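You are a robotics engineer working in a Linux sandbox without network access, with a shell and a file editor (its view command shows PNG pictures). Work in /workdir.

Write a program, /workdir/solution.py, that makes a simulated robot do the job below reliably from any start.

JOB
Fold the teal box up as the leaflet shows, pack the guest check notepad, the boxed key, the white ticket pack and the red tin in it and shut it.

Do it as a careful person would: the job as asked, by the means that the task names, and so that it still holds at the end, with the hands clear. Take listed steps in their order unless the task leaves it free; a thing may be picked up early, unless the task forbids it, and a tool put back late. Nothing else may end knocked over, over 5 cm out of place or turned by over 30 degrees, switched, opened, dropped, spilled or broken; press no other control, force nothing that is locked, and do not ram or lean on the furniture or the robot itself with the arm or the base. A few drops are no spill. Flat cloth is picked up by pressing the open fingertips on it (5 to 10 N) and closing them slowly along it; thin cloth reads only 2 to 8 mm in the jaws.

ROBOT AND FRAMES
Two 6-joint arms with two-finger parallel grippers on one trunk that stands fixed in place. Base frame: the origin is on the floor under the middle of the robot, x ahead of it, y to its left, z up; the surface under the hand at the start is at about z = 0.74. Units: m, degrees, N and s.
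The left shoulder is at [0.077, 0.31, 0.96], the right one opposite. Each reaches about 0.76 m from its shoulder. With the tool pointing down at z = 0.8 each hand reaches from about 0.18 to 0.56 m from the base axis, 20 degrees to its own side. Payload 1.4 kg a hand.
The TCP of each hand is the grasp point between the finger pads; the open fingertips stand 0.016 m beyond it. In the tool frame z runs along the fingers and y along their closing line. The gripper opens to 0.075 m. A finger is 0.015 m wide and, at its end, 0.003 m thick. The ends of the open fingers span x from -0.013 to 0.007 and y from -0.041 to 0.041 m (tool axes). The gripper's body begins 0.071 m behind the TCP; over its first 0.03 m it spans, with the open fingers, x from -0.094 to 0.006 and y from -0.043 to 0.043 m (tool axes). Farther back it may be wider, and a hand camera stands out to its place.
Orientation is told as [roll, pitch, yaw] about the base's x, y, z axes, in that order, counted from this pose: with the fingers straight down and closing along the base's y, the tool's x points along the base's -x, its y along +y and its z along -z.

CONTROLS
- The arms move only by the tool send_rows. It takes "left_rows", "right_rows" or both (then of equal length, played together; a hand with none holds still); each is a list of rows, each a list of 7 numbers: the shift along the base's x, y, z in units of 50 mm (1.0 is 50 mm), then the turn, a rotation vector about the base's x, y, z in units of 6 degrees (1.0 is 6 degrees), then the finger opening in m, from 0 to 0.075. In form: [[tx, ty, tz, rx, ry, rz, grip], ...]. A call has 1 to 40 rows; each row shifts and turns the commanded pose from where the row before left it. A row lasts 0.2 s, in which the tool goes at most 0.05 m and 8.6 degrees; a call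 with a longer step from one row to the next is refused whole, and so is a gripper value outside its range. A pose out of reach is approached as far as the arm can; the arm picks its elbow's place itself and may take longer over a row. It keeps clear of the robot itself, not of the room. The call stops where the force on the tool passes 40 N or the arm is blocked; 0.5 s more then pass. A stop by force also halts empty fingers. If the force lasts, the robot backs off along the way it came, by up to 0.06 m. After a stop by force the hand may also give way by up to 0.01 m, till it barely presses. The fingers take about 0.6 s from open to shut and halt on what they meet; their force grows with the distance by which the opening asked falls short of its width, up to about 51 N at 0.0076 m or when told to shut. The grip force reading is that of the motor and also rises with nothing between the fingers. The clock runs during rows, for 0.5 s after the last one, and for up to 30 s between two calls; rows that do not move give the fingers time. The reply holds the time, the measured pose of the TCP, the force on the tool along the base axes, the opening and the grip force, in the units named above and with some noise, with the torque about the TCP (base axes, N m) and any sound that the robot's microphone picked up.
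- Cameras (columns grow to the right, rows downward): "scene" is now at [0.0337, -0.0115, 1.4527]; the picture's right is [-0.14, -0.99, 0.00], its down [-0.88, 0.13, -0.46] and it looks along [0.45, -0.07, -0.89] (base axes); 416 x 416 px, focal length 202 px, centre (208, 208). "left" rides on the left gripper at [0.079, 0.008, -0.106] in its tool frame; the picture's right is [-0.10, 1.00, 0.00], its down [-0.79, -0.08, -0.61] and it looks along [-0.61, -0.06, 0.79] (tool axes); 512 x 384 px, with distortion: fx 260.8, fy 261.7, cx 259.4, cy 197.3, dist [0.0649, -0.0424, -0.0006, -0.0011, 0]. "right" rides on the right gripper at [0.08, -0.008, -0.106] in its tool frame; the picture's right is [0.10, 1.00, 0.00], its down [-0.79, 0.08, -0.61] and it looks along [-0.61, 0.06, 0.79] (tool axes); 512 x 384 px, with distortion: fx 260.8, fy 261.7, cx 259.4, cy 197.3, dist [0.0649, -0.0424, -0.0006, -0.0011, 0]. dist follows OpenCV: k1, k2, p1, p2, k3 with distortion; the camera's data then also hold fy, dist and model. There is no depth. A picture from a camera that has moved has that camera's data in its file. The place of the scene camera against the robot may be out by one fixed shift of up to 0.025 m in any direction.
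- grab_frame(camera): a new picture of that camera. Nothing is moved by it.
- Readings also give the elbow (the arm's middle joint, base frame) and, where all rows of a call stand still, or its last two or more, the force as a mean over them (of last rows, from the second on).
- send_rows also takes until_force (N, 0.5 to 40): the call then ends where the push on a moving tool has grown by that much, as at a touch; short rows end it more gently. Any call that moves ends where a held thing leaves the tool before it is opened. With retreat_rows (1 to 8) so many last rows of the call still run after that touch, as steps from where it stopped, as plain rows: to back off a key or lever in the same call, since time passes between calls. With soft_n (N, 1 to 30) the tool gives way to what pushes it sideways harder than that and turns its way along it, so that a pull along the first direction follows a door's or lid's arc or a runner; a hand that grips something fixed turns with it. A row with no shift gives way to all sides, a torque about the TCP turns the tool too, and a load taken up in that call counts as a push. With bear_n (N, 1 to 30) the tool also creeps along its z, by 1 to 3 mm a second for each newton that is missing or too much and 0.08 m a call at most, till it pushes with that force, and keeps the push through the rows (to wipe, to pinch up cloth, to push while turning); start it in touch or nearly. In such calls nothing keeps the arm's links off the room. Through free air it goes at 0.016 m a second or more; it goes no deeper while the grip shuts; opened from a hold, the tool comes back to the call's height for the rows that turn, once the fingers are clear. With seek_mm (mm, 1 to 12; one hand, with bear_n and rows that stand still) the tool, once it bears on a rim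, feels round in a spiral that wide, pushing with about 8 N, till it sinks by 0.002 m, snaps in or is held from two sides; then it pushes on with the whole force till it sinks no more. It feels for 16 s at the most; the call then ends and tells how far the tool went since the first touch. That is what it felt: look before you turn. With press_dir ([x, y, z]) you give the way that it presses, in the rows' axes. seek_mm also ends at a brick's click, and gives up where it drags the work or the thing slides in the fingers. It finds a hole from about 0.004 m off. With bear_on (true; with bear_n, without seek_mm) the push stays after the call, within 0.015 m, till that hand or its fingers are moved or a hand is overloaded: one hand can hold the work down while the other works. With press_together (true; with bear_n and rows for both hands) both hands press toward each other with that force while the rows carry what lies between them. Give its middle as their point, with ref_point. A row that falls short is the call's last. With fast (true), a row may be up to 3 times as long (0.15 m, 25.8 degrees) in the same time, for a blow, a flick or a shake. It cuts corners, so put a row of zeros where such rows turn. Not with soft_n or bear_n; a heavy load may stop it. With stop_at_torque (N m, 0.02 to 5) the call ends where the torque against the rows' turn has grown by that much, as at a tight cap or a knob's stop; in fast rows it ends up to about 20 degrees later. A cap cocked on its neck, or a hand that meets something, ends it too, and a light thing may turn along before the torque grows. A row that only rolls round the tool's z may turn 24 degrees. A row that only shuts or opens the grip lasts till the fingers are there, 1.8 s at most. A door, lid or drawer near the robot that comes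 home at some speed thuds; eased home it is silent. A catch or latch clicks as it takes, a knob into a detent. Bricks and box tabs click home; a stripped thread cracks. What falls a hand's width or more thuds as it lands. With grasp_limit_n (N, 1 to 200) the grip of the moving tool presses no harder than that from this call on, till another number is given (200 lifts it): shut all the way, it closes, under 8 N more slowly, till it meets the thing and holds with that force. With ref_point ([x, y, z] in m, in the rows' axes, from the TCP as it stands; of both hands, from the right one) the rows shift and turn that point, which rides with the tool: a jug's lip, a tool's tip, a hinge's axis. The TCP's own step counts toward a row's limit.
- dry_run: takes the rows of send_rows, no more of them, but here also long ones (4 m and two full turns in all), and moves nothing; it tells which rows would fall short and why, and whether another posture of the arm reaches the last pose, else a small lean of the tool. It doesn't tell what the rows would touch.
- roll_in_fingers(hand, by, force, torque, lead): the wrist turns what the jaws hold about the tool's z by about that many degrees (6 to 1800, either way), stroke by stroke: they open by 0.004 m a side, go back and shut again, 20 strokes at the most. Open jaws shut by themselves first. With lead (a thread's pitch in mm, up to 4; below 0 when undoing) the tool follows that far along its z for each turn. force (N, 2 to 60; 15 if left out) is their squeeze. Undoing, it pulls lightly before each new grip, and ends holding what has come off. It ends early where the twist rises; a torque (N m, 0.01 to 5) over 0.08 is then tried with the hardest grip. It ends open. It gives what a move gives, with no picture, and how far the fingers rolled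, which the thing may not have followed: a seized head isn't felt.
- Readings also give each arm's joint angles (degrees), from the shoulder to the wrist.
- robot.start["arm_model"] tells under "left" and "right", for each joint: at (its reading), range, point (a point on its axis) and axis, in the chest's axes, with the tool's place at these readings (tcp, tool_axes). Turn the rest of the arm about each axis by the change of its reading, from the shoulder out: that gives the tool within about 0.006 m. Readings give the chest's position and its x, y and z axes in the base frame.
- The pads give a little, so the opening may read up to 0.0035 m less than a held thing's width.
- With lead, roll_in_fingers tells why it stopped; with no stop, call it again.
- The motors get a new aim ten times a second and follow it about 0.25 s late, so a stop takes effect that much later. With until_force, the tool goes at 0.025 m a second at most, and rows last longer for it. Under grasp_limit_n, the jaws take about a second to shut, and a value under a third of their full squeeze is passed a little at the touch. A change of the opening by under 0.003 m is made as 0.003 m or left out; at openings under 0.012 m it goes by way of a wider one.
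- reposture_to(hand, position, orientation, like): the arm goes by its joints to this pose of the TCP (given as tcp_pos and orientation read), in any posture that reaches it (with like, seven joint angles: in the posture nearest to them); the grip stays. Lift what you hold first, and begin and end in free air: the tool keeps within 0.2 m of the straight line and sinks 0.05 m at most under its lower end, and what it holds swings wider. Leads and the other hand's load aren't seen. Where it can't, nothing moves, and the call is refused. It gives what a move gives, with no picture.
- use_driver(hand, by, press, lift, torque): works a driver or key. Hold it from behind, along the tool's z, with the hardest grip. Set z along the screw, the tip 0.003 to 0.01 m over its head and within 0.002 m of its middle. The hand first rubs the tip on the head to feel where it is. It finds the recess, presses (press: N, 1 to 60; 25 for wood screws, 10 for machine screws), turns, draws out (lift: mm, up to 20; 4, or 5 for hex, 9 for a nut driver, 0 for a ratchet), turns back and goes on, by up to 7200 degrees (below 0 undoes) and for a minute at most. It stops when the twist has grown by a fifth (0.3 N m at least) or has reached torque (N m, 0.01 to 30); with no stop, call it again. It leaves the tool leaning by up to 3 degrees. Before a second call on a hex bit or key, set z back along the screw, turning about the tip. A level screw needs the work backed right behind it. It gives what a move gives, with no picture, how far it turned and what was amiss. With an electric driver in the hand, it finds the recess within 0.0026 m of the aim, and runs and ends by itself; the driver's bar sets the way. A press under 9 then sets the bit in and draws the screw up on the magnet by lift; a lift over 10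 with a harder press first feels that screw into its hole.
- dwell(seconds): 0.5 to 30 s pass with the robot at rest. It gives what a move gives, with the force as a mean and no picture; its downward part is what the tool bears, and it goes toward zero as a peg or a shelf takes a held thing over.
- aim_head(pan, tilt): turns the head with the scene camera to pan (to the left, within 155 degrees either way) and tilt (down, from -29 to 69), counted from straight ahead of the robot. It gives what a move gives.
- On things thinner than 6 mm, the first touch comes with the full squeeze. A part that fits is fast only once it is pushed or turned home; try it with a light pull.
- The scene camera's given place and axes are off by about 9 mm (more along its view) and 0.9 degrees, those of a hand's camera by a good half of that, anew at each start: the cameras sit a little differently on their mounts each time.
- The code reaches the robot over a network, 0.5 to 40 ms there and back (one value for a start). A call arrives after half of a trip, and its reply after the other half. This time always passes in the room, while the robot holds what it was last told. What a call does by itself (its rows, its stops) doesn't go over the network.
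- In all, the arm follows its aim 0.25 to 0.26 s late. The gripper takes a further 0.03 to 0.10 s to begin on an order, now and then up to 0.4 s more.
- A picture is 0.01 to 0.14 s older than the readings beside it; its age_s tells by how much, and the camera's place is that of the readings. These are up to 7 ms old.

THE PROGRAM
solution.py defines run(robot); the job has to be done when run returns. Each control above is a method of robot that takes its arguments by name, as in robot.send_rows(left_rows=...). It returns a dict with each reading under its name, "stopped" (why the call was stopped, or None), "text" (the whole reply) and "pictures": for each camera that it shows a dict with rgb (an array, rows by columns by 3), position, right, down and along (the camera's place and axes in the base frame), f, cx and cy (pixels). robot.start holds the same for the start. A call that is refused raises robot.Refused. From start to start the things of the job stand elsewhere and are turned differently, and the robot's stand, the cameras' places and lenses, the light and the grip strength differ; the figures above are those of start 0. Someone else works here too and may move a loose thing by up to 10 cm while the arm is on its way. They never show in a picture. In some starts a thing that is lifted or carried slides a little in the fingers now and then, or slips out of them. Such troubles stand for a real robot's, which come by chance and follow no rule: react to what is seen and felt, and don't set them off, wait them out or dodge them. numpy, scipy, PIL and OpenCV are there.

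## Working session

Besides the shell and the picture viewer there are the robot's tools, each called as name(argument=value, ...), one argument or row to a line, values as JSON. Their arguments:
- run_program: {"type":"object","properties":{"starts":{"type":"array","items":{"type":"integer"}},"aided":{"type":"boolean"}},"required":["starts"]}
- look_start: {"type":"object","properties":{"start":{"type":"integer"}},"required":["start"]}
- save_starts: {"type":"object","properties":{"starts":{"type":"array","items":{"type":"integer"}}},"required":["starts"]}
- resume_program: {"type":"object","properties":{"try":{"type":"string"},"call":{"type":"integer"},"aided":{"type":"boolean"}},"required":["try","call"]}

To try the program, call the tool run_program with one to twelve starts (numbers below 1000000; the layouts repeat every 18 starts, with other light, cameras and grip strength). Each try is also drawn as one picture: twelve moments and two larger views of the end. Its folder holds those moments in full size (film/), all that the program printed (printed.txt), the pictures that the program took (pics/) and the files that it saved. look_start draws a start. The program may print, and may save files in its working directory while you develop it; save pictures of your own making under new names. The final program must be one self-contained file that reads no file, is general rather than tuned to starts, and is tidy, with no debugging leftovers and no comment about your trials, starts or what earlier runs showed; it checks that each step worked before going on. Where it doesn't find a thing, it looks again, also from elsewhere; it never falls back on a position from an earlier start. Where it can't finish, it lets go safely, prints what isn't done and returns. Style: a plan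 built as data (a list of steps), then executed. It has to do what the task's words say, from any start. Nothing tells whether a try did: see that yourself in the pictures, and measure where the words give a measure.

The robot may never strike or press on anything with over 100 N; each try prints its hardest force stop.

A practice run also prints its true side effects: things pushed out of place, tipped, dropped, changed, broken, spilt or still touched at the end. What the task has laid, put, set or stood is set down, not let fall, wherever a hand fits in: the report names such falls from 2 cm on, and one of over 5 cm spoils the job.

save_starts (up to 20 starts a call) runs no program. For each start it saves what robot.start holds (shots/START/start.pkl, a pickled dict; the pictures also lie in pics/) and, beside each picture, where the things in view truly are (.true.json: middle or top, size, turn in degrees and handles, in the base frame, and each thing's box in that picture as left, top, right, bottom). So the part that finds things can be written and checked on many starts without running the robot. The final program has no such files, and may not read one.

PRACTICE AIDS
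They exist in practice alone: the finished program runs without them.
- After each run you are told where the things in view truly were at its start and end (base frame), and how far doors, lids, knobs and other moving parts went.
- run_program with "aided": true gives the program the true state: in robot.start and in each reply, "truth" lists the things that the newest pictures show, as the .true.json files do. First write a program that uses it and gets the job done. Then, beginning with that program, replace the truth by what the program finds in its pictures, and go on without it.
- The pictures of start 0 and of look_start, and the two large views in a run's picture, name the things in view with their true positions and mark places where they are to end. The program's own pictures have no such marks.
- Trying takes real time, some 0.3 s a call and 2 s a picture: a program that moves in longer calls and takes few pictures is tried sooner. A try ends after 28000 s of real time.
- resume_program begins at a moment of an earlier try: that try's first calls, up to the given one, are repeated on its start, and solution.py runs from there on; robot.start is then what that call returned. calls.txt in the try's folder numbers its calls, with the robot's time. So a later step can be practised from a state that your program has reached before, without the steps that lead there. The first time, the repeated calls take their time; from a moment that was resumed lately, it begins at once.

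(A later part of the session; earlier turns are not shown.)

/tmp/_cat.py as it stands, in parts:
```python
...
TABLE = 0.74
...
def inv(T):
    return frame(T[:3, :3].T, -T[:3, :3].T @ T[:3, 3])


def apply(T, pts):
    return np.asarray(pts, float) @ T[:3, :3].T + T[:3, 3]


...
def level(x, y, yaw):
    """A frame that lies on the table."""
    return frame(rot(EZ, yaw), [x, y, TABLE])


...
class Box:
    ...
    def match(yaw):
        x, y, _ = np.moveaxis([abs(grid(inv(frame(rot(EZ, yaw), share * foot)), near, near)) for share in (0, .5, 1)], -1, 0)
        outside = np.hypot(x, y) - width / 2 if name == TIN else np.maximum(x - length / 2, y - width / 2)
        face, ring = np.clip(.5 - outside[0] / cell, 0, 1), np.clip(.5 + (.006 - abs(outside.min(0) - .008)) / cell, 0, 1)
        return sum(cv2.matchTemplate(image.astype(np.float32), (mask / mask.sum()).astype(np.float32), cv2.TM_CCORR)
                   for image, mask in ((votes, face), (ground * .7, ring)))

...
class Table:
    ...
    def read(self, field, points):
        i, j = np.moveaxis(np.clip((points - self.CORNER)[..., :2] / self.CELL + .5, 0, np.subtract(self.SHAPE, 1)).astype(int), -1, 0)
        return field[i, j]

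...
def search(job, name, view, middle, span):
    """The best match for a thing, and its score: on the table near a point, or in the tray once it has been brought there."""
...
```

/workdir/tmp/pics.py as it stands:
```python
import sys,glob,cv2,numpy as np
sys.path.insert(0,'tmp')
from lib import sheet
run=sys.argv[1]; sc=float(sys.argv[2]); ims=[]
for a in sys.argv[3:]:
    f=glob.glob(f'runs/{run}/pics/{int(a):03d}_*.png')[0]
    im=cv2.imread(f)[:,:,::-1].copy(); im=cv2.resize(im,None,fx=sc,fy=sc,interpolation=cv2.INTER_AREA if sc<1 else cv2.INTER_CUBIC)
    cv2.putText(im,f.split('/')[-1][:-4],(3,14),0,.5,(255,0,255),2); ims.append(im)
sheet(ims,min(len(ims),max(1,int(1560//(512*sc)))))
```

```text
truly, at the start (base frame, m): teal box middle [0.343, -0.285, 0.741], turned 16.0 degrees; guest check notepad middle [0.361, 0.087, 0.749], turned -176.0 degrees; teal box inside top [0.342, -0.284, 0.742], turned 16.0 degrees; boxed key middle [0.237, 0.056, 0.75], turned -81.0 degrees; white ticket pack middle [0.497, 0.046, 0.748], turned 26.0 degrees; red tin middle [0.491, -0.046, 0.748], turned -142.0 degrees; teal box lid flap middle [0.26, -0.001, 0.741], turned to -0.0 degrees (shut 90.0, open 0.0); teal box back wall middle [0.314, -0.187, 0.741], turned to -0.0 degrees (shut 90.0, open 0.0); teal box right lid wing middle [0.4, -0.055, 0.741], turned to 0.0 degrees (shut 90.0, open 0.0); teal box lid middle [0.287, -0.092, 0.741], turned to -0.0 degrees (shut 90.0, open 0.0); teal box left back ear middle [0.191, -0.223, 0.741], turned to 0.0 degrees (shut 90.0, open 0.0); teal box left side middle [0.219, -0.321, 0.741], turned to -0.0 degrees (shut 90.0, open 0.0); teal box right back ear middle [0.437, -0.152, 0.741], turned to 0.0 degrees (shut 90.0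, open 0.0); teal box right side middle [0.466, -0.249, 0.741], turned to 0.0 degrees (shut 90.0, open 0.0); teal box front wall middle [0.371, -0.383, 0.741], turned to -0.0 degrees (shut 90.0, open 0.0); teal box left lid wing middle [0.171, -0.122, 0.741], turned to 0.0 degrees (shut 90.0, open 0.0)
truly, at the end (base frame, m): white ticket pack middle [0.397, -0.392, 0.766], turned -70.0 degrees; teal box left lid wing middle [0.299, -0.397, 0.773], turned to 91.6 degrees (shut 90.0, open 0.0); teal box left side middle [0.295, -0.401, 0.769], turned to 89.4 degrees (shut 90.0, open 0.0); teal box lid middle [0.388, -0.361, 0.795], turned to 93.1 degrees (shut 90.0, open 0.0); teal box wall top middle [0.415, -0.434, 0.796], turned to 87.9 degrees (shut 90.0, open 0.0); teal box lid flap middle [0.413, -0.428, 0.77], turned to 86.8 degrees (shut 90.0, open 0.0); teal box inner wall middle [0.414, -0.432, 0.769], turned to 91.3 degrees (shut 90.0, open 0.0); teal box front wall middle [0.416, -0.436, 0.769], turned to 89.5 degrees (shut 90.0, open 0.0); teal box back wall middle [0.364, -0.295, 0.769], turned to 87.9 degrees (shut 90.0, open 0.0); teal box right lid wing middle [0.48, -0.331, 0.773], turned to 92.6 degrees (shut 90.0, open 0.0); teal box right side middle [0.485, -0.331, 0.769], turned to 89.4 degrees (shut 90.0, open 0.0); short divider middle [0.266, -0.725, 0.755], turned -90.0 degrees; short divider middle [0.3, -0.725, 0.755], turned -90.0 degrees; long divider middle [0.334, -0.725, 0.755], turned -90.0 degrees; divider rest middle [0.3, -0.725, 0.746], turned -90.0 degrees; keepsake box lid middle [0.47, -0.708, 0.756], turned -90.0 degrees
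truly, parts that move: teal box lid flap turns from 90 (shut) to 0 (open) degrees: -0 at the start, -0.1 to 111.8 on the way, 86.8 at the end; teal box back wall turns from 90 (shut) to 0 (open) degrees: -0 at the start, -1.1 to 90.4 on the way, 87.9 at the end; teal box right lid wing turns from 90 (shut) to 0 (open) degrees: 0 at the start, 0 to 155.9 on the way, 92.6 at the end; teal box lid turns from 90 (shut) to 0 (open) degrees: -0 at the start, -1.5 to 93.1 on the way, 93.1 at the end; teal box left back ear turns from 90 (shut) to 0 (open) degrees: 0 at the start, -12.6 to 152.8 on the way, 88.9 at the end; teal box left side turns from 90 (shut) to 0 (open) degrees: -0 at the start, -0 to 144.1 on the way, 89.4 at the end; teal box right back ear turns from 90 (shut) to 0 (open) degrees: 0 at the start, -4.6 to 149.5 on the way, 87.3 at the end; teal box right side turns from 90 (shut) to 0 (open) degrees: 0 at the start, 0 to 139.6 on the way, 89.4 at the end
done 688

start 1118: the program ran to its end; ended at 1279 s after 698 calls; force stops 0; side effects: none; picture: runs/100_start1118/film.png
truly, at the start (base frame, m): teal box middle [0.429, -0.271, 0.741], turned 21.0 degrees; guest check notepad middle [0.491, 0.124, 0.748], turned 7.0 degrees; teal box inside top [0.428, -0.27, 0.742], turned 21.0 degrees; boxed key middle [0.373, 0.098, 0.749], turned 131.0 degrees; white ticket pack middle [0.574, 0.023, 0.748], turned 139.0 degrees; red tin middle [0.671, 0.031, 0.748], turned -118.0 degrees; teal box back wall middle [0.393, -0.175, 0.741], turned to -0.0 degrees (shut 90.0, open 0.0); teal box left back ear middle [0.273, -0.221, 0.741], turned to 0.0 degrees (shut 90.0, open 0.0); teal box lid flap middle [0.325, 0.006,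 0.741], turned to -0.0 degrees (shut 90.0, open 0.0); teal box lid middle [0.358, -0.083, 0.741], turned to -0.0 degrees (shut 90.0, open 0.0); teal box left lid wing middle [0.246, -0.121, 0.741], turned to -0.0 degrees (shut 90.0, open 0.0); teal box left side middle [0.308, -0.316, 0.741], turned to -0.0 degrees (shut 90.0, open 0.0); teal box right back ear middle [0.513, -0.131, 0.741], turned to 0.0 degrees (shut 90.0, open 0.0); teal box right lid wing middle [0.468, -0.038, 0.741], turned to 0.0 degrees (shut 90.0, open 0.0); teal box right side middle [0.549, -0.226, 0.741], turned to 0.0 degrees (shut 90.0, open 0.0); teal box front wall middle [0.464, -0.366, 0.741], turned to -0.0 degrees (shut 90.0, open 0.0)
truly, at the end (base frame, m): red tin middle [0.41, -0.314, 0.766], turned -86.0 degrees; teal box left lid wing middle [0.337, -0.387, 0.772], turned to 93.1 degrees (shut 90.0, open 0.0); teal box left side middle [0.333, -0.391, 0.769], turned to 89.5 degrees (shut 90.0, open 0.0); teal box lid middle [0.422, -0.343, 0.794], turned to 93.8 degrees (shut 90.0, open 0.0); teal box wall top middle [0.456, -0.414, 0.796], turned to 86.8 degrees (shut 90.0, open 0.0); teal box inner wall middle [0.454, -0.411, 0.769], turned to 92.5 degrees (shut 90.0, open 0.0); teal box front wall middle [0.457, -0.416, 0.769], turned to 89.5 degrees (shut 90.0, open 0.0); teal box back wall middle [0.393, -0.279, 0.769], turned to 87.9 degrees (shut 90.0, open 0.0); short divider middle [0.366, -0.675, 0.755], turned -90.0 degrees; short divider middle [0.4, -0.675, 0.755], turned -90.0 degrees; divider rest middle [0.4, -0.675, 0.746], turned -90.0 degrees; long divider middle [0.434, -0.675, 0.755], turned -90.0 degrees; teal box right side middle [0.516, -0.305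, 0.769], turned to 89.5 degrees (shut 90.0, open 0.0)
truly, parts that move: teal box back wall turns from 90 (shut) to 0 (open) degrees: -0 at the start, -0.6 to 90.4 on the way, 87.9 at the end; teal box left back ear turns from 90 (shut) to 0 (open) degrees: 0 at the start, -13.9 to 152.6 on the way, 88.7 at the end; teal box lid flap turns from 90 (shut) to 0 (open) degrees: -0 at the start, -0.1 to 107.4 on the way, 86.2 at the end; teal box lid turns from 90 (shut) to 0 (open) degrees: -0 at the start, -1.2 to 93.8 on the way, 93.8 at the end; teal box left lid wing turns from 90 (shut) to 0 (open) degrees: -0 at the start, -0 to 157.8 on the way, 93.1 at the end; teal box left side turns from 90 (shut) to 0 (open) degrees: -0 at the start, -0 to 144.6 on the way, 89.5 at the end; teal box right back ear turns from 90 (shut) to 0 (open) degrees: 0 at the start, -9.6 to 148.3 on the way, 90 at the end; teal box right lid wing turns from 90 (shut) to 0 (open) degrees: 0 at the start, 0 to 158.4 on the way, 94 at the end
done 698

start 1123: the program ran to its end; ended at 1400 s after 769 calls; force stops 0; side effects: none; picture: runs/100_start1123/film.png
truly, at the start (base frame, m): teal box middle [0.447, -0.277, 0.741], turned -9.0 degrees; guest check notepad middle [0.469, 0.109, 0.748], turned 116.0 degrees; teal box inside top [0.448, -0.275, 0.742], turned -9.0 degrees; boxed key middle [0.339, 0.009, 0.75], turned 90.0 degrees; white ticket pack middle [0.712, 0.138, 0.748], turned 96.0 degrees; red tin middle [0.598, 0.155, 0.748], turned -18.0 degrees; teal box left side middle [0.32, -0.256, 0.741], turned to -0.0 degrees (shut 90.0, open 0.0); teal box left back ear middle [0.337, -0.156, 0.741], turned to 0.0 degrees (shut 90.0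, open 0.0); teal box back wall middle [0.463, -0.176, 0.741], turned to 0.0 degrees (shut 90.0, open 0.0); teal box left front ear middle [0.305, -0.357, 0.741], turned to 0.0 degrees (shut 90.0, open 0.0); teal box left lid wing middle [0.362, -0.056, 0.741], turned to -0.0 degrees (shut 90.0, open 0.0); teal box front wall middle [0.431, -0.378, 0.741], turned to -0.0 degrees (shut 90.0, open 0.0); teal box lid middle [0.479, -0.078, 0.741], turned to -0.0 degrees (shut 90.0, open 0.0); teal box wall top middle [0.427, -0.407, 0.741], turned to 0.0 degrees (shut 90.0, open 0.0); teal box inner wall middle [0.422, -0.436, 0.741], turned to 0.0 degrees (shut 90.0, open 0.0); teal box right side middle [0.574, -0.297, 0.741], turned to -0.0 degrees (shut 90.0, open 0.0)
truly, at the end (base frame, m): red tin middle [0.41, -0.326, 0.766], turned 103.0 degrees; teal box left lid wing middle [0.325, -0.381, 0.773], turned to 94.8 degrees (shut 90.0, open 0.0); teal box left side middle [0.321, -0.385, 0.769], turned to 89.5 degrees (shut 90.0, open 0.0); teal box wall top middle [0.437, -0.428, 0.796], turned to 87.3 degrees (shut 90.0, open 0.0); teal box lid middle [0.417, -0.353, 0.794], turned to 93.5 degrees (shut 90.0, open 0.0); teal box lid flap middle [0.436, -0.422, 0.769], turned to 86.5 degrees (shut 90.0, open 0.0); teal box inner wall middle [0.437, -0.425, 0.769], turned to 91.9 degrees (shut 90.0, open 0.0); teal box front wall middle [0.438, -0.43, 0.769], turned to 89.5 degrees (shut 90.0, open 0.0); teal box back wall middle [0.399, -0.285, 0.769], turned to 87.9 degrees (shut 90.0, open 0.0); teal box right side middle [0.516, -0.332, 0.769], turned to 89.5 degrees (shut 90.0, open 0.0); short divider middle [0.366, -0.725, 0.755], turned -90.0 degrees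; short divider middle [0.4, -0.725, 0.755], turned -90.0 degrees; divider rest middle [0.4, -0.725, 0.746], turned -90.0 degrees; long divider middle [0.434, -0.725, 0.755], turned -90.0 degrees
truly, parts that move: teal box left side turns from 90 (shut) to 0 (open) degrees: -0 at the start, -0 to 142.1 on the way, 89.5 at the end; teal box left back ear turns from 90 (shut) to 0 (open) degrees: 0 at the start, -8.7 to 151.8 on the way, 88.5 at the end; teal box back wall turns from 90 (shut) to 0 (open) degrees: 0 at the start, -1.1 to 90.4 on the way, 87.9 at the end; teal box left front ear turns from 90 (shut) to 0 (open) degrees: 0 at the start, -8.7 to 153.2 on the way, 89.6 at the end; teal box left lid wing turns from 90 (shut) to 0 (open) degrees: -0 at the start, -0 to 159.6 on the way, 94.8 at the end; teal box front wall turns from 90 (shut) to 0 (open) degrees: -0 at the start, -0.2 to 91.1 on the way, 89.5 at the end; teal box lid turns from 90 (shut) to 0 (open) degrees: -0 at the start, -1.5 to 93.5 on the way, 93.5 at the end; teal box wall top turns from 90 (shut) to 0 (open) degrees: 0 at the start, -0.9 to 88.8 on the way, 87.3 at the end
done 769
```

```bash
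cd /workdir && sed -n '/STEP 13/,$p' runs/100_start1106/dev.txt | cut -c1-200; cat src/shut.py; ls runs/100_start1106/pics | grep -v json | tail -12
```

```text
#550 STEP 13 pack the guest check notepad t=961
#552   see (0.368,-0.379,11) shares [0.61]  
#553   spot guest check notepad scene (0.383,0.046,48) 1.45 
#553  carry guest check notepad right 10 cost 2.0 room 99 merit 10.0 (0.383,0.046,48) -> (0.362,-0.347,11)
#555   spot guest check notepad right (0.373,0.044,48) 1.40 
#562   see right (0.365,-0.377,10) shares [0.48]  
#568   spot guest check notepad right (0.496,-0.214,16) 0.34 (0.352,-0.347,12) 1.55 
#568 STEP 14 pack the boxed key t=989
#570   see (0.368,-0.380,11) shares [0.61]  
#571   spot boxed key scene (0.613,0.060,48) 1.58 
#571  choose the boxed key left  cost -5.6 room 17 merit 17.6
#573   spot boxed key left (0.613,0.058,50) 0.95 
#580   spot boxed key scene (0.527,0.085,48) 1.50 
#581   see (0.368,-0.379,11) shares [0.58]  
#581  carry boxed key right 30 cost 6.0 room 99 merit 1.8 (0.527,0.085,48) -> (0.373,-0.404,11)
#583   spot boxed key right (0.521,0.082,48) 1.16 
#590   see right (0.366,-0.376,11) shares [0.57]  
#590   held boxed key -0.03 0.58
#596   spot boxed key right (0.459,-0.387,12) 0.21 (0.393,-0.400,12) 0.99 
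#598   spot boxed key scene (0.745,-0.077,176) 0.66 (0.396,-0.400,10) 1.11 
#599   see (0.368,-0.380,12) shares [0.53]  
#599 STEP 15 pack the white ticket pack t=1049
#600   see (0.367,-0.381,11) shares [0.53]  
#601   spot white ticket pack scene (0.501,0.138,-8) 1.66 
#601  carry white ticket pack left 10 cost 2.0 room 99 merit 37.0 (0.501,0.138,-8) -> (0.315,0.040,30)
#603   spot white ticket pack left (0.492,0.132,172) 1.59 
#613   spot white ticket pack left (0.312,0.040,30) 1.57 
#613  carry white ticket pack right 0 cost 0.0 room 99 merit 12.0 (0.312,0.040,30) -> (0.372,-0.406,11)
#616   spot white ticket pack right (0.306,0.041,30) 1.39 
#623   see right (0.368,-0.378,11) shares [0.52]  
#629   spot white ticket pack right (0.480,-0.429,12) 0.34 (0.359,-0.406,12) 0.93 
#629 STEP 16 pack the red tin t=1099
#631   see (0.367,-0.379,11) shares [0.56]  
#632   spot red tin scene (0.514,-0.064,-8) 1.39 
#632  carry red tin right 0 cost 0.0 room 99 merit 8.4 (0.514,-0.064,-8) -> (0.361,-0.347,11)
#634   spot red tin right (0.513,-0.062,-8) 1.66 
#641   see right (0.367,-0.378,11) shares [0.49]  
#647   spot red tin right (0.324,-0.254,-8) 0.19 (0.356,-0.346,-8) 1.35 
#647 STEP 17 shut the lid t=1124
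#649   see (0.368,-0.379,12) shares [0.52]  
#649  choose the lid right front along 0.000 slant 15 flip -1 cost 3.0 room 99 merit 9.0
#652   see right (0.368,-0.379,11) shares [0.72]  
#653    front pushed [-52 121  23 128] lean 5.0 gap 74.8 0.2 F [-1  0  0] 0.01 
#655   see right (0.368,-0.380,11) shares [0.6, 0.16, 0.19, 0.15, 0.17] [67, -70, -22, -37, -47] back:88>90 lid:57>57
#655  choose the back wall left  cost 0.3 room 99 merit 11.4
#658    front tuck [-1.  1.] [0. 0.] [-49 119   7 125] lean 5.5 gap 55.7 0.1 F [0 1 0] 0.03 
#659    front tuck [-0. -1.] [-1.  1.] [-53 120   2 115] lean -5.2 gap 55.7 0.0 F [-1 -2  1] -0.01 
#660    front tuck [-3. -1.] [-1.  0.] [-52 117  -4 105] lean -14.5 gap 49.9 0.3 F [-1 -1  1] -0.04 
#661    front tuck [-3.  0.] [-3. -0.] [-53 114 -13  99] lean -20.3 gap 42.9 0.7 F [0 0 1] -0.05 
#662    front tuck [-3.  0.] [-6. -0.] [-56 113 -22  97] lean -24.5 gap 37.1 0.4 F [0 0 2] -0.06 
#663    front tuck [-2.  1.] [-8.  0.] [-57 112 -23  97] lean -24.5 gap 37.1 0.3 F [2 0 2] -0.09 
#664    front tuck [0. 0.] [-10.   1.] [-53 101 -21  82] lean -30.0 gap 37.1 0.6 F [ 1 -1  0] -0.04 
#665    front tuck [ 2. -3.] [-10.   1.] [-50  91 -20  74] lean -29.3 gap 34.5 1.9 F [ 1 -2  1] 0.01 
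#666    front tuck [2. 2.] [-8. -1.] [-46  75 -14  62] lean -20.7 gap 34.5 1.9 F [2 1 1] 0.04 
#667    front left [-48  73  16  83] lean 8.9 gap 65.5 0.1 F [0 1 0] 0.08 
#669    front lowered [-44  67  20  81] lean 12.1 gap 65.5 0.0 F [-1 -2 10] 0.32 
#675   see right (0.369,-0.385,10) shares [0.23, 0.37, 0.27, 0.27, 0.25, 0.22, 0.49] [-6, 26, 2, 6, -17, -1, 56] back:84>89 lid:60>90 flap:53>88
#676 END t=1207 None


LID = LID_END - LID_Y
SHUT = {'back': 89, 'lid': 91, 'flap': 88}
HALF, TUCKED = 57, 117
PUSHED = {'back': 88, 'lid': HALF}

# How the lid may stand once it has been pushed at and let go.
AJAR = {'back': 84, 'lid': 60, 'flap': 53}, {'back': 70, 'lid': 50}, {'back': 53, 'lid': 50}, {'back': 50, 'lid': 30}, {'back': 42, 'lid': 5}


def on_lid(lid, radius, down=0.0, flap=90, back=90):
    """(outward, up) from the front wall's crease: a spot on the lid's outside, or so far down the flap's."""
    way = 180 - back - lid
    place = np.array([-2 * HY, 0]) + polar(LID_Y - HY, 180 - back) + polar(radius, way)
    return place + (polar(down, way - flap) + polar(CARD / 2, way - flap + 90) if down else polar(CARD / 2, way + 90))


def push_path(s, box, scoop):
    """One finger goes behind the lid's end and pushes it up and over, till the flap nears the front wall."""
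    def behind(back, lid, off=0.0):
        lean = np.interp(back + lid, (25, 95, 150), (scoop, 10, 5))
        slope = min(180 - back - lid, 90 + lean)
        return s.pose(lean, on_lid(lid, LID, back=back) - polar(.02, slope) + polar(off, slope + 90), -OPEN / 2)

    start = box.angles['back'], box.angles['lid']
    upright = 88, max(start[1], 8)
    states = np.vstack([np.linspace(start, upright, 5), np.linspace(upright, (90, HALF), 4)[1:]])
    return [behind(*start, .018) @ frame(None, -back * EZ) for back in (.075, 0)] + [behind(*state) for state in states]


def pinching(lid, radius, flap, down):
    """The two fingertips' places: one on the lid, the other on the flap."""
    return np.array([on_lid(lid, radius), on_lid(lid, LID, down, flap)])


def tuck_tips(box, bend=TUCKED):
    """Ways for the fingertips: the outer one bends the flap in, both lead it behind the front wall, and the outer one lets go."""
    start = on_lid(HALF, .122)
    bending = [(HALF, .122, 10, .036)] * int(box.angles['flap'] < 45) + [(HALF, .119, 45, .036), (HALF, .116, 65, .037), (HALF, .113, 85, .037)]
    bending += [(HALF, .11, 102, .036)] + [(HALF, .108, bend, .035)] * 2
    leading = [(65, .108, bend, .033), (72, .107, bend, .028), (78, .106, bend - 7, .02)]
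    return ([np.array([start, start + polar(OPEN, 5)])] + [pinching(*state) for state in bending], [pinching(*state) for state in leading],
            [np.array([on_lid(80, .106), outer]) for outer in ((.003, .068), (.02, .086))])


def shut_ways(box):
    for slant, flip in itertools.product((0, 15, -15, 25, -25, 32), (1, -1)):
        s = Stance(box, 'front', 0, slant, flip)
        tuck = [s.pose(*s.spanning(*tips)[:2]) for way in tuck_tips(box) for tips in way]
        for scoop in (30, 20):
            yield Way((s, scoop), 'right', push_path(s, box, scoop) + tuck, abs(slant) / 5 + (30 - scoop) / 5)


def brace_ways(box, spare=.015):
    """The left hand's fingertips behind the back wall, so that the box cannot give way; with so much reach to spare."""
    for lean, flip in itertools.product((45, 50, 53, 38), (1, -1)):
        point = apply(box.T, [0, HY + .001 + .006 * np.cos(np.radians(lean)), .04])
        T = tip_pose(box.T[:3, :3] @ rot(EX, -lean) @ axes(-EZ, flip * EY), point)
        poses = [shifted(T, box.T[:3, :3] @ [0, .035, .015]), T]
        yield Way(poses, 'left', poses + [shifted(T, -spare * box.T[:3, 1])], abs(lean - 50) / 10 + (flip < 0))


def spread_sides(job):
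    """Lets the lid spring back, and draws both side walls outward to make room for its wings."""
    place = job.box.T
    job.expect({'back': 36, 'lid': 12}, *AJAR)
    job.right([shifted(job.rig.pose('right'), .06 * EZ)], step=.01)
    job.rig.park('right')
    job.observe()
    for name in SIDES:
        slide(job, place, [name])


def push_lid(job):
    """Ends with a fingertip on the lid, which stands two thirds shut. Gives the hand's stance."""
    rig = job.rig
    s, scoop = job.choose(shut_ways(job.box), 'the lid')
    rig.travel({'right': push_path(s, job.box, scoop)[0]}, grip={'right': OPEN}, height=TABLE + .25, rest=2)
    job.observe('right')
    if job.box.angles['lid'] < 10:
        job.box = gauged(job.views, job.box, 'back', np.arange(10, 56, 2), -3)
    s.anchor(job.box)
    path, before = push_path(s, job.box, scoop), {name: job.box.angles[name] for name in PUSHED}
    job.expect(PUSHED, before, *AJAR[2:])
    job.right(path, step=.015, rest=2)
    trace(job, s, 'pushed', True)
    if rig.pose('right')[2, 3] > path[-1][2, 3] + .012:
        spread_sides(job)
        raise Failed('a wing caught on a side wall')
    job.observe('right')
    job.expect({}, before, *AJAR)
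    if job.box.angles['back'] < 75:
        raise Failed('the lid did not come up with the finger')
    s.anchor(job.box)
    return s


def follow(job, s, way, lag):
    """Takes the fingertips along a way, making up for what the flap's spring holds the soft arm back. Gives that lag."""
    for a, b in zip(way, way[1:]):
        spans = [s.spanning(*tips) for tips in np.linspace(a, b, 4)[1:]]
        job.right([s.pose(lean, place + lag) for lean, place, _ in spans], [gap for _, _, gap in spans], rest=1, grasp_limit_n=200)
        miss = b[1] - s.tip(job.rig, job.rig.gap('right') / 2)
        trace(job, s, f'tuck {(1000 * miss).round()} {(1000 * lag).round()}', True)
        lag = np.clip(lag + .8 * miss, (-.016, -.006), .004)
    return lag


def tuck(job, s):
    """Gets the flap behind the front wall. If its edge lands on the wall, it is lifted and bent farther."""
    bending, leading, leaving = tuck_tips(job.box)
    lag = follow(job, s, bending, np.zeros(2))
    for bend in (TUCKED + 6, TUCKED + 12, None):
        lag = follow(job, s, bending[-1:] + leading, lag)
        if s.tip(job.rig, job.rig.gap('right') / 2)[1] < leading[-1][1, 1] + .007 or not bend:
            break
        last = leading[-1]
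        bending, leading, _ = tuck_tips(job.box, bend)
        lag = follow(job, s, [last] + bending[-2:], lag)
    spans = [s.spanning(*tips) for tips in leaving]
    job.right([s.pose(lean, place) for lean, place, _ in spans], [gap for _, _, gap in spans], step=.006, rest=1)
    trace(job, s, 'left', True)


def shut(job):
    """Pushes the lid over, tucks its flap in behind the front wall and lowers it."""
    rig = job.rig
    rig.park(*HANDS)
    job.observe()
    if job.box.angles['lid'] > 82:
        return
    arrange(job, shut_ways(job.box), brace_ways(job.box))
    s = push_lid(job)
    away, behind = job.choose(brace_ways(job.box, 0), 'the back wall')
    rig.travel({'left': away}, grip={'left': .06}, height=TABLE + .08)
    rig.move({'left': [behind]}, step=.015, rest=1)
    job.expect(AJAR[0], *AJAR[1:], {**AJAR[0], 'flap': 25}, SHUT)
    tuck(job, s)
    lowering = [s.pose(12, on_lid(lid, .106), -rig.gap('right') / 2) for lid in (84, 91)]
    job.right(lowering, step=.005, rest=2)
    rig.call('dwell', seconds=15)
    trace(job, s, 'lowered', True)
    job.right([shifted(lowering[-1], up * EZ) for up in (.01, .09)], step=.01, rest=2)
    rig.move({'left': [away]})
    rig.park('left')
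    rig.call('dwell', seconds=10)
    job.observe('right')
    rig.park('right')
    if job.box.angles['lid'] < 82:
        raise Failed('the lid did not stay shut')
664_scene.png
666_right.png
672_scene.png
673_right.png
679_right.png
681_scene.png
683_scene.png
684_right.png
686_scene.png
687_right.png
707_scene.png
708_right.png
```

View /workdir/runs/100_start1106/film.png

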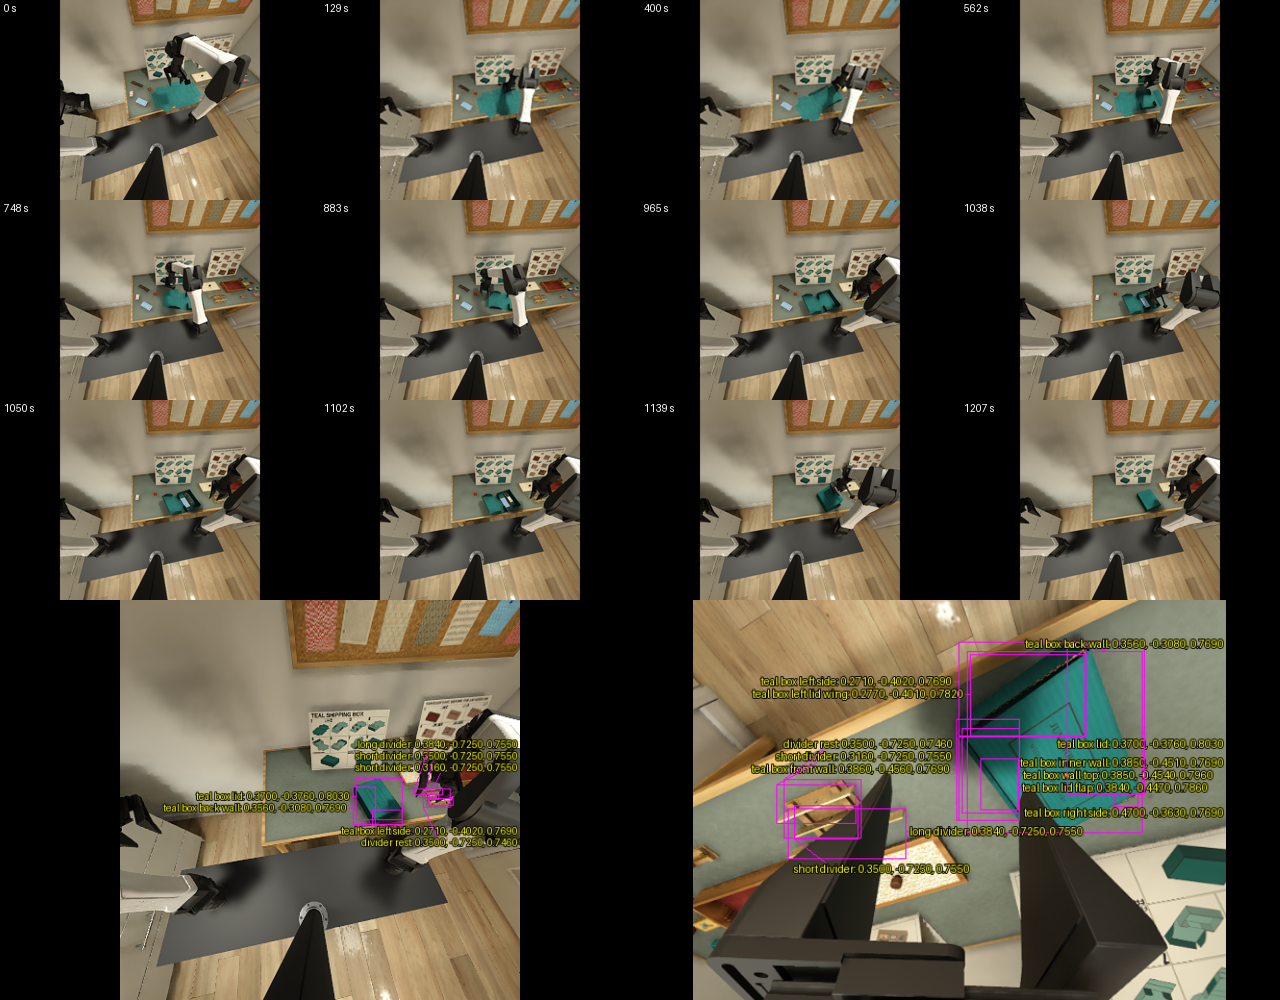

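```bash
cd /workdir && python3 tmp/pics.py 100_start1106 1.0 622 628 655 661 679 708; ls runs/100_start1106/pics | grep -v json | tail -28 | tr '\n' ' '; grep -H "lowered" runs/09[2-9]*/dev.txt runs/100*/dev.txt | sed 's/runs.//; s/.dev.txt//; s/  */ /g' | awk '{print}' | cut -c1-110; grep -H "held boxed" runs/09[7-9]*/dev.txt runs/100*/dev.txt | awk '{print $(NF-1), $NF}' | tr '\n' ';'
```

```text
613_scene.png 615_right.png 621_scene.png 622_right.png 628_right.png 630_scene.png 631_scene.png 632_scene.png 633_scene.png 635_left.png 645_left.png 648_right.png 654_scene.png 655_right.png 661_right.png 663_scene.png 664_scene.png 666_right.png 672_scene.png 673_right.png 679_right.png 681_scene.png 683_scene.png 684_right.png 686_scene.png 687_right.png 707_scene.png 708_right.png 092_start1027:#731 front lowered [-44 58 21 72] lean 11.8 gap 65.9 0.0 F [0 0 1] 0.07 
092_start1028:#712 front lowered [-43 57 22 70] lean 11.7 gap 66.1 0.0 F [0 0 1] 0.09 
092_start1029:#740 front lowered [-40 60 24 74] lean 12.0 gap 65.5 0.0 F [-1 0 1] 0.03 
092_start1030:#651 front lowered [-44 58 21 71] lean 11.5 gap 65.8 0.0 F [-1 0 1] 0.06 
092_start1031:#759 front lowered [-44 57 20 70] lean 11.9 gap 65.5 0.1 F [0 0 2] 0.06 
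092_start1032:#751 front lowered [-45 57 19 71] lean 12.0 gap 65.5 0.1 F [0 0 1] 0.06 
092_start1033:#921 front lowered [-43 60 21 73] lean 11.7 gap 65.7 0.0 F [-1 -2 1] 0.05 
092_start1034:#661 front lowered [-44 57 21 70] lean 11.6 gap 66.0 0.0 F [0 0 1] 0.02 
092_start1035:#752 front lowered [-44 59 21 73] lean 11.8 gap 65.9 0.0 F [0 0 0] 0.07 
092_start1036:#705 front lowered [-44 59 21 72] lean 11.4 gap 65.7 0.0 F [0 0 1] 0.07 
092_start1037:#648 front lowered [-43 58 22 71] lean 11.9 gap 66.1 0.1 F [-1 0 1] 0.05 
092_start1038:#705 front lowered [-44 59 21 72] lean 11.3 gap 65.5 0.0 F [0 0 0] 0.03 
094_start1046:#720 front lowered [-45 57 19 71] lean 11.9 gap 65.3 0.0 F [0 0 1] 0.06 
094_start1053:#738 front lowered [-45 61 20 75] lean 11.9 gap 66.0 0.1 F [ 0 -1 1] 0.04 
095_start1046:#704 front lowered [-44 58 20 71] lean 11.8 gap 65.3 0.0 F [0 0 2] 0.03 
097_start1039:#746 front lowered [-45 58 19 71] lean 11.7 gap 65.3 0.1 F [0 0 1] 0.04 
097_start1040:#688 front lowered [-43 59 21 73] lean 12.0 gap 65.7 0.1 F [0 0 1] 0.04 
097_start1041:#696 front lowered [-43 60 21 74] lean 11.6 gap 65.9 0.0 F [1 0 2] 0.02 
097_start1042:#695 front lowered [-44 60 21 73] lean 11.7 gap 66.1 0.0 F [0 0 1] 0.07 
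097_start1043:#691 front lowered [-43 57 21 70] lean 11.8 gap 65.5 0.1 F [0 0 1] 0.04 
097_start1044:#846 front lowered [-44 58 20 71] lean 11.8 gap 65.5 0.1 F [ 0 -1 1] 0.04 
097_start1057:#699 front lowered [-45 59 19 73] lean 12.0 gap 65.5 0.0 F [-1 0 1] 0.06 
097_start1058:#658 front lowered [-45 60 19 73] lean 11.7 gap 65.2 0.0 F [0 0 2] 0.09 
097_start1059:#656 front lowered [-45 59 19 73] lean 11.9 gap 65.5 0.1 F [0 1 2] 0.04 
097_start1060:#657 front lowered [-43 58 21 71] lean 11.7 gap 65.4 0.0 F [0 0 1] 0.03 
097_start1064:#761 front lowered [-43 57 21 70] lean 11.9 gap 65.5 0.1 F [0 0 2] 0.02 
097_start1071:#850 front lowered [-46 61 18 74] lean 11.7 gap 65.9 0.1 F [ 0 -1 1] 0.06 
098_start1072:#715 front lowered [-44 59 20 72] lean 11.7 gap 65.5 0.0 F [ 0 -1 1] 0.03 
098_start1073:#773 front lowered [-45 58 20 72] lean 12.0 gap 66.2 0.1 F [0 0 1] 0.08 
098_start1074:#710 front lowered [-44 58 21 71] lean 11.6 gap 65.8 0.0 F [-1 0 1] 0.02 
098_start1075:#731 front lowered [-41 59 23 72] lean 11.9 gap 66.0 0.0 F [0 0 1] 0.01 
098_start1076:#729 front lowered [-45 57 19 70] lean 11.6 gap 65.3 0.1 F [0 0 2] 0.07 
098_start1077:#678 front lowered [-45 57 20 70] lean 11.7 gap 65.9 0.0 F [-1 0 2] 0.06 
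098_start1078:#601 front lowered [-42 59 22 72] lean 11.7 gap 65.5 0.0 F [0 0 1] 0.06 
098_start1079:#644 front lowered [-44 60 21 73] lean 11.9 gap 66.0 0.0 F [ 0 -1 0] 0.04 
098_start1080:#865 front lowered [-44 58 20 72] lean 11.7 gap 65.5 0.0 F [1 0 1] 0.06 
098_start1081:#718 front lowered [-45 57 19 71] lean 11.6 gap 65.3 0.1 F [ 0 -1 1] 0.11 
098_start1082:#724 front lowered [-39 59 24 73] lean 12.2 gap 65.3 0.0 F [0 0 0] 0.06 
099_start1080:#790 front lowered [-44 59 21 72] lean 11.6 gap 66.2 0.1 F [0 0 1] 0.06 
099_start1083:#705 front lowered [-43 58 21 71] lean 11.7 gap 65.5 0.0 F [1 0 1] 0.07 
099_start1084:#659 front lowered [-46 59 19 73] lean 11.8 gap 66.0 0.1 F [1 0 0] 0.06 
099_start1085:#716 front lowered [-43 57 22 71] lean 11.9 gap 66.0 0.0 F [-1 -1 2] 0.03 
099_start1086:#742 front lowered [-42 60 22 74] lean 12.0 gap 66.3 0.0 F [1 0 2] 0.04 
099_start1088:#642 front lowered [-43 57 21 70] lean 11.7 gap 65.5 0.1 F [0 0 1] 0.03 
099_start1089:#719 front lowered [-44 62 20 75] lean 11.7 gap 65.4 0.2 F [0 0 1] -0.00 
099_start1096:#714 front lowered [-43 58 21 72] lean 12.2 gap 66.1 0.0 F [ 0 -1 2] 0.06 
099_start1098:#689 front lowered [-43 57 21 71] lean 11.6 gap 65.3 0.1 F [0 0 1] 0.02 
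099_start1100:#821 front lowered [-44 56 21 70] lean 11.9 gap 66.2 0.1 F [ 0 -1 1] 0.03 
099_start1101:#701 front lowered [-44 59 20 73] lean 11.7 gap 65.8 0.1 F [1 0 1] 0.08 
100_start1103:#759 front lowered [-45 58 20 71] lean 11.8 gap 66.1 0.0 F [ 1 -1 1] 0.10 
100_start1104:#835 front lowered [-43 59 22 72] lean 11.7 gap 66.2 0.1 F [1 0 0] 0.04 
100_start1105:#778 front lowered [-42 61 22 74] lean 11.6 gap 65.4 0.0 F [-1 -1 0] 0.04 
100_start1106:#669 front lowered [-44 67 20 81] lean 12.1 gap 65.5 0.0 F [-1 -2 10] 0.32 
100_start1107:#762 front lowered [-44 60 21 73] lean 11.9 gap 66.0 0.0 F [0 0 1] 0.08 
100_start1110:#677 front lowered [-44 57 20 71] lean 11.5 gap 65.7 0.1 F [0 0 1] 0.08 
100_start1111:#654 front lowered [-45 58 19 72] lean 11.8 gap 65.5 0.0 F [0 0 1] 0.09 
100_start1113:#663 front lowered [-43 58 21 72] lean 11.7 gap 65.6 0.1 F [0 0 1] 0.05 
100_start1114:#658 front lowered [-44 56 20 70] lean 11.7 gap 65.8 0.0 F [0 0 2] 0.11 
100_start1117:#681 front lowered [-44 58 21 71] lean 11.5 gap 65.9 0.1 F [0 0 1] 0.04 
100_start1118:#691 front lowered [-42 57 22 71] lean 12.0 gap 65.9 0.0 F [-1 1 1] 0.07 
100_start1123:#762 front lowered [-42 57 22 70] lean 11.7 gap 65.8 0.0 F [0 0 1] 0.07 
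-0.0 0.81;-0.009 0.81;-0.0 0.87;-0.012 0.65;-0.013 0.66;0.003 0.48;-0.009 0.8;-0.012 0.84;-0.001 0.9;-0.004 0.83;-0.001 0.73;-0.002 0.84;-0.009 0.7;-0.01 0.65;0.017 0.8;-0.0 0.85;-0.002 0.87;-0.008 0.66;-0.009 0.64;-0.01 0.74;-0.01 0.84;-0.014 0.52;0.007 0.68;-0.005 0.69;-0.025 0.66;-0.012 0.66;0.004 0.78;0.012 0.79;-0.018 0.64;-0.014 0.61;-0.013 0.67;-0.009 0.62;-0.027 0.26;-0.011 0.74;-0.003 0.77;-0.007 0.75;-0.005 0.87;0.001 0.88;-0.03 0.58;0.048 0.3;0.011 0.72;-0.014 0.64;-0.002 0.83;-0.001 0.83;0.045 0.27;-0.014 0.65;-0.003 0.89;-0.005 0.86;-0.0 0.84;
```

View /workdir/tmp/a.png

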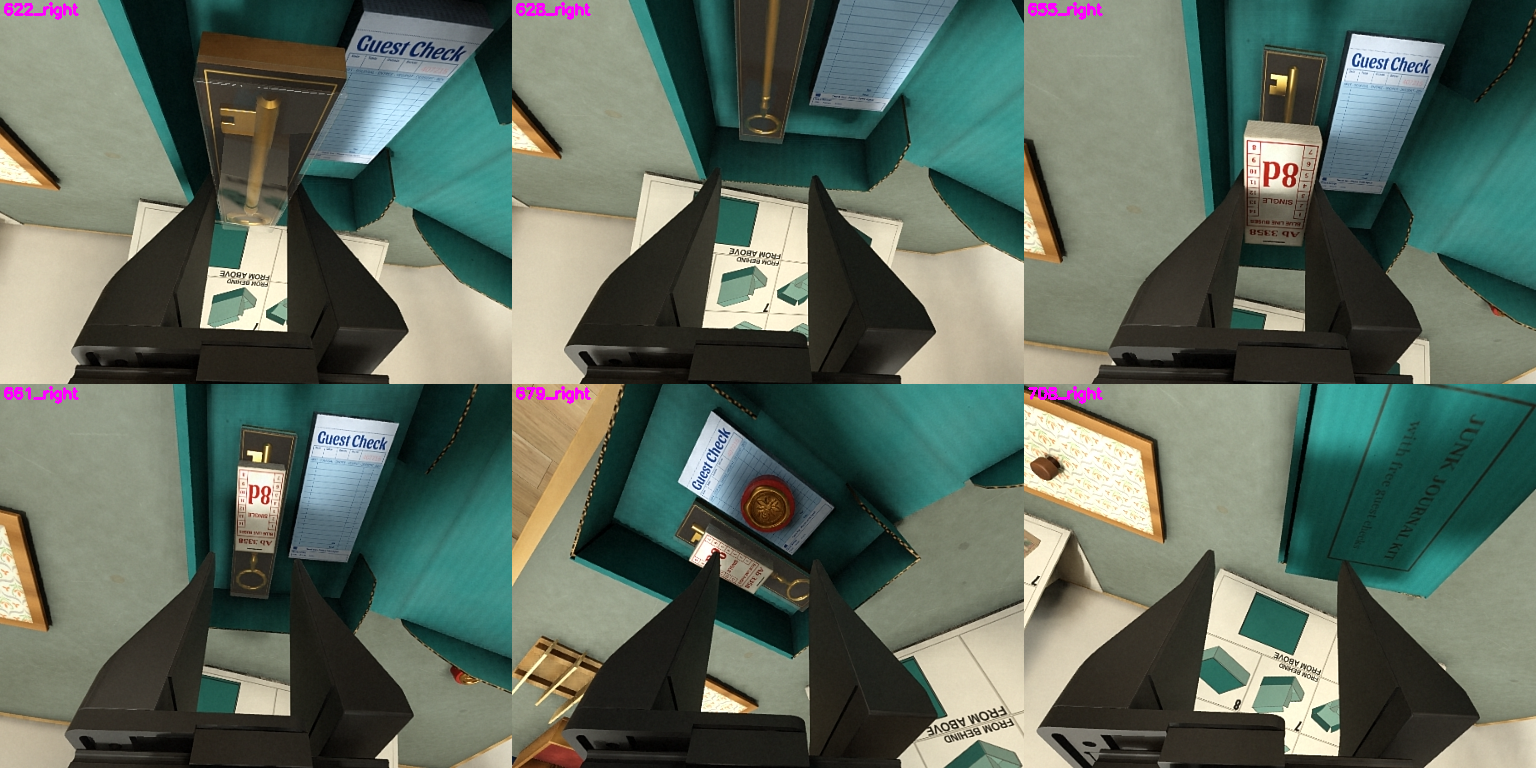

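```bash
cd /workdir && cat > tmp/t12.py <<'E'
from t5 import *
import glob,os
rows=[]
for d in sorted(glob.glob('runs/08[6-9]_*')+glob.glob('runs/09*')+glob.glob('runs/100*')):
    try: txt=open(d+'/dev.txt').read().splitlines()
    except: continue
    for i,l in enumerate(txt):
        m=re.match(r'#(\d+)\s+held boxed key (\S+) (\S+)',l)
        if not m: continue
        carry=next(x for x in txt[i::-1] if 'carry boxed key' in x); c=re.search(r'key (\w+) (-?\d+) cost (\S+).*-> \((.*)\)',carry)
        see=re.search(r'\(([^)]*)\)',txt[i-1])[1]; bx,by,byaw=map(float,see.split(','))
        sp=next((x for x in txt[i+1:i+3] if 'spot boxed key' in x),None)
        if not sp: continue
        f=re.findall(r'\(([^)]*)\) (\S+)',sp); k,sc=max(f,key=lambda a:float(a[1])); kx,ky,_=map(float,k.split(','))
        gyaw=float(c[4].split(',')[2]); sign=1 if np.cos(np.radians(gyaw-byaw))>0 else -1
        loc=apply(inv(level(bx,by,byaw)),[kx,ky,TABLE]); a,s=float(m[2]),float(m[3])
        corr=(a-np.clip(a,-.006,.006))*(s>.55)
        rows.append((int(c[2]),a,s,corr,sign*loc[0],loc[1],float(sc),os.path.basename(d),m[1],c[3]))
for r in sorted(rows): print('slant %3d est %5.0f sc %.2f corr %4.0f  final %4.0f y %4.0f  true held %4.0f  (%.2f) %s #%s %s'%(r[0],1000*r[1],r[2],1000*r[3],1000*r[4],1000*r[5],1000*(r[4]+r[3]),*r[6:]))
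E
python3 tmp/t12.py
```

```text
Traceback (most recent call last):
  File "/workdir/tmp/t12.py", line 10, in <module>
    carry=next(x for x in txt[i::-1] if 'carry boxed key' in x); c=re.search(r'key (\w+) (-?\d+) cost (\S+).*-> \((.*)\)',carry)
StopIteration
```

```bash
cd /workdir && sed -i "s/carry=next(x for x in txt\[i::-1\] if 'carry boxed key' in x); c=/carry=next((x for x in txt[i::-1] if 'carry boxed key' in x),None)\n        if not carry: continue\n        c=/" tmp/t12.py && python3 tmp/t12.py | cut -c1-110
```

```text
slant -20 est    -4 sc 0.83 corr    0  final   -2 y  -28  true held   -2  (1.32) 097_start1060 #555 4.0
slant -10 est   -27 sc 0.26 corr   -0  final -109 y  660  true held -109  (1.32) 099_start1100 #687 7.1
slant -10 est    -7 sc 0.75 corr   -1  final    5 y  -24  true held    4  (1.43) 100_start1103 #667 2.0
slant -10 est    -5 sc 0.87 corr    0  final    0 y  -29  true held    0  (1.38) 100_start1104 #758 2.0
slant -10 est     4 sc 0.78 corr    0  final   -1 y  -29  true held   -1  (1.27) 099_start1085 #621 2.0
slant -10 est    12 sc 0.79 corr    6  final   -7 y  -29  true held   -1  (1.26) 099_start1086 #657 2.0
slant   0 est   -12 sc 0.84 corr   -6  final   -4 y  -25  true held  -10  (1.26) 097_start1058 #576 0.0
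slant   0 est    -9 sc 0.80 corr   -3  final   -3 y  -24  true held   -6  (1.37) 097_start1057 #619 0.0
slant   0 est    -9 sc 0.81 corr   -3  final   -9 y  -26  true held  -12  (1.34) 097_start1040 #611 0.0
slant   0 est    -8 sc 0.66 corr   -2  final   -4 y  -29  true held   -6  (1.14) 098_start1077 #587 5.1
slant   0 est    -3 sc 0.77 corr    0  final   -8 y  -28  true held   -8  (1.19) 099_start1101 #611 0.0
slant   0 est    -3 sc 0.89 corr    0  final   -7 y  -29  true held   -7  (1.37) 100_start1117 #604 0.0
slant   0 est    -2 sc 0.83 corr    0  final   -1 y  -27  true held   -1  (1.37) 100_start1111 #582 0.0
slant   0 est    -2 sc 0.87 corr    0  final   -4 y  -24  true held   -4  (1.36) 098_start1076 #652 0.0
slant   0 est    -0 sc 0.81 corr    0  final    5 y  -25  true held    5  (1.32) 097_start1039 #667 0.0
slant   0 est    -0 sc 0.84 corr    0  final   -1 y  -26  true held   -1  (1.35) 100_start1123 #639 0.0
slant   0 est    -0 sc 0.85 corr    0  final    1 y  -27  true held    1  (1.36) 098_start1075 #636 0.0
slant   0 est     1 sc 0.88 corr    0  final   -3 y  -28  true held   -3  (1.35) 100_start1105 #671 0.0
slant   0 est    17 sc 0.80 corr   11  final   -5 y  -28  true held    6  (1.28) 098_start1074 #644 0.0
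slant  10 est    -2 sc 0.84 corr    0  final   -3 y  -24  true held   -3  (1.24) 097_start1071 #723 2.0
slant  10 est    -1 sc 0.83 corr    0  final   -6 y  -27  true held   -6  (1.13) 100_start1113 #567 2.0
slant  10 est    -1 sc 0.90 corr    0  final   -7 y  -26  true held   -7  (1.28) 097_start1059 #566 2.0
slant  10 est    -0 sc 0.87 corr    0  final   -6 y  -28  true held   -6  (1.24) 097_start1041 #588 2.0
slant  10 est    11 sc 0.72 corr    5  final    2 y  -25  true held    7  (1.18) 100_start1107 #649 2.0
slant  20 est   -10 sc 0.84 corr   -4  final   -2 y  -27  true held   -6  (1.15) 098_start1080 #774 4.0
slant  20 est    -9 sc 0.70 corr   -3  final   -5 y  -25  true held   -8  (1.03) 098_start1072 #635 4.0
slant  20 est    -5 sc 0.86 corr    0  final   -6 y  -26  true held   -6  (1.24) 100_start1118 #603 4.0
slant  20 est    -1 sc 0.73 corr    0  final   -7 y  -26  true held   -7  (1.14) 097_start1064 #667 4.0
slant  20 est     7 sc 0.68 corr    1  final   -2 y  -28  true held   -1  (1.26) 098_start1082 #636 4.0
slant  20 est    48 sc 0.30 corr    0  final  425 y  463  true held  425  (0.73) 100_start1107 #623 4.0
slant  30 est   -30 sc 0.58 corr  -24  final   22 y  -29  true held   -2  (0.99) 100_start1106 #590 6.0
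slant  30 est   -25 sc 0.66 corr  -19  final    7 y  -27  true held  -12  (0.97) 099_start1083 #628 6.0
slant  30 est   -18 sc 0.64 corr  -12  final    7 y  -30  true held   -5  (1.29) 099_start1088 #554 11.1
slant  30 est   -14 sc 0.52 corr   -0  final   -7 y  -28  true held   -7  (1.14) 098_start1081 #641 6.0
slant  30 est   -14 sc 0.61 corr   -8  final    1 y  -30  true held   -7  (1.01) 099_start1089 #620 6.0
slant  30 est   -14 sc 0.64 corr   -8  final   11 y  -29  true held    3  (1.22) 100_start1110 #613 11.1
slant  30 est   -14 sc 0.65 corr   -8  final   -2 y  -26  true held  -10  (0.93) 100_start1114 #553 6.0
slant  30 est   -13 sc 0.66 corr   -7  final   -7 y  -24  true held  -14  (1.09) 097_start1043 #614 6.0
slant  30 est   -13 sc 0.67 corr   -7  final   -1 y  -28  true held   -8  (0.97) 099_start1096 #613 6.0
slant  30 est   -12 sc 0.65 corr   -6  final   -4 y  -31  true held  -10  (1.01) 097_start1042 #578 6.0
slant  30 est   -12 sc 0.66 corr   -6  final    6 y  -25  true held   -0  (1.24) 099_start1084 #568 11.1
slant  30 est   -11 sc 0.74 corr   -5  final   -2 y  -28  true held   -7  (1.32) 099_start1100 #720 11.1
slant  30 est   -10 sc 0.65 corr   -4  final    4 y  -26  true held   -0  (1.00) 098_start1073 #666 6.0
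slant  30 est   -10 sc 0.74 corr   -4  final    1 y  -26  true held   -3  (0.98) 098_start1079 #567 6.0
slant  30 est    -9 sc 0.62 corr   -3  final    3 y  -26  true held    0  (1.05) 099_start1098 #592 6.0
slant  30 est    -9 sc 0.64 corr   -3  final   -3 y  -31  true held   -6  (1.06) 098_start1078 #500 6.0
slant  30 est    -5 sc 0.69 corr    0  final   -2 y  -29  true held   -2  (1.04) 099_start1080 #670 6.0
slant  30 est     3 sc 0.48 corr    0  final   -7 y  -29  true held   -7  (0.97) 097_start1044 #743 6.0
slant  30 est    45 sc 0.27 corr    0  final   91 y  551  true held   91  (1.39) 100_start1114 #540 6.0
```

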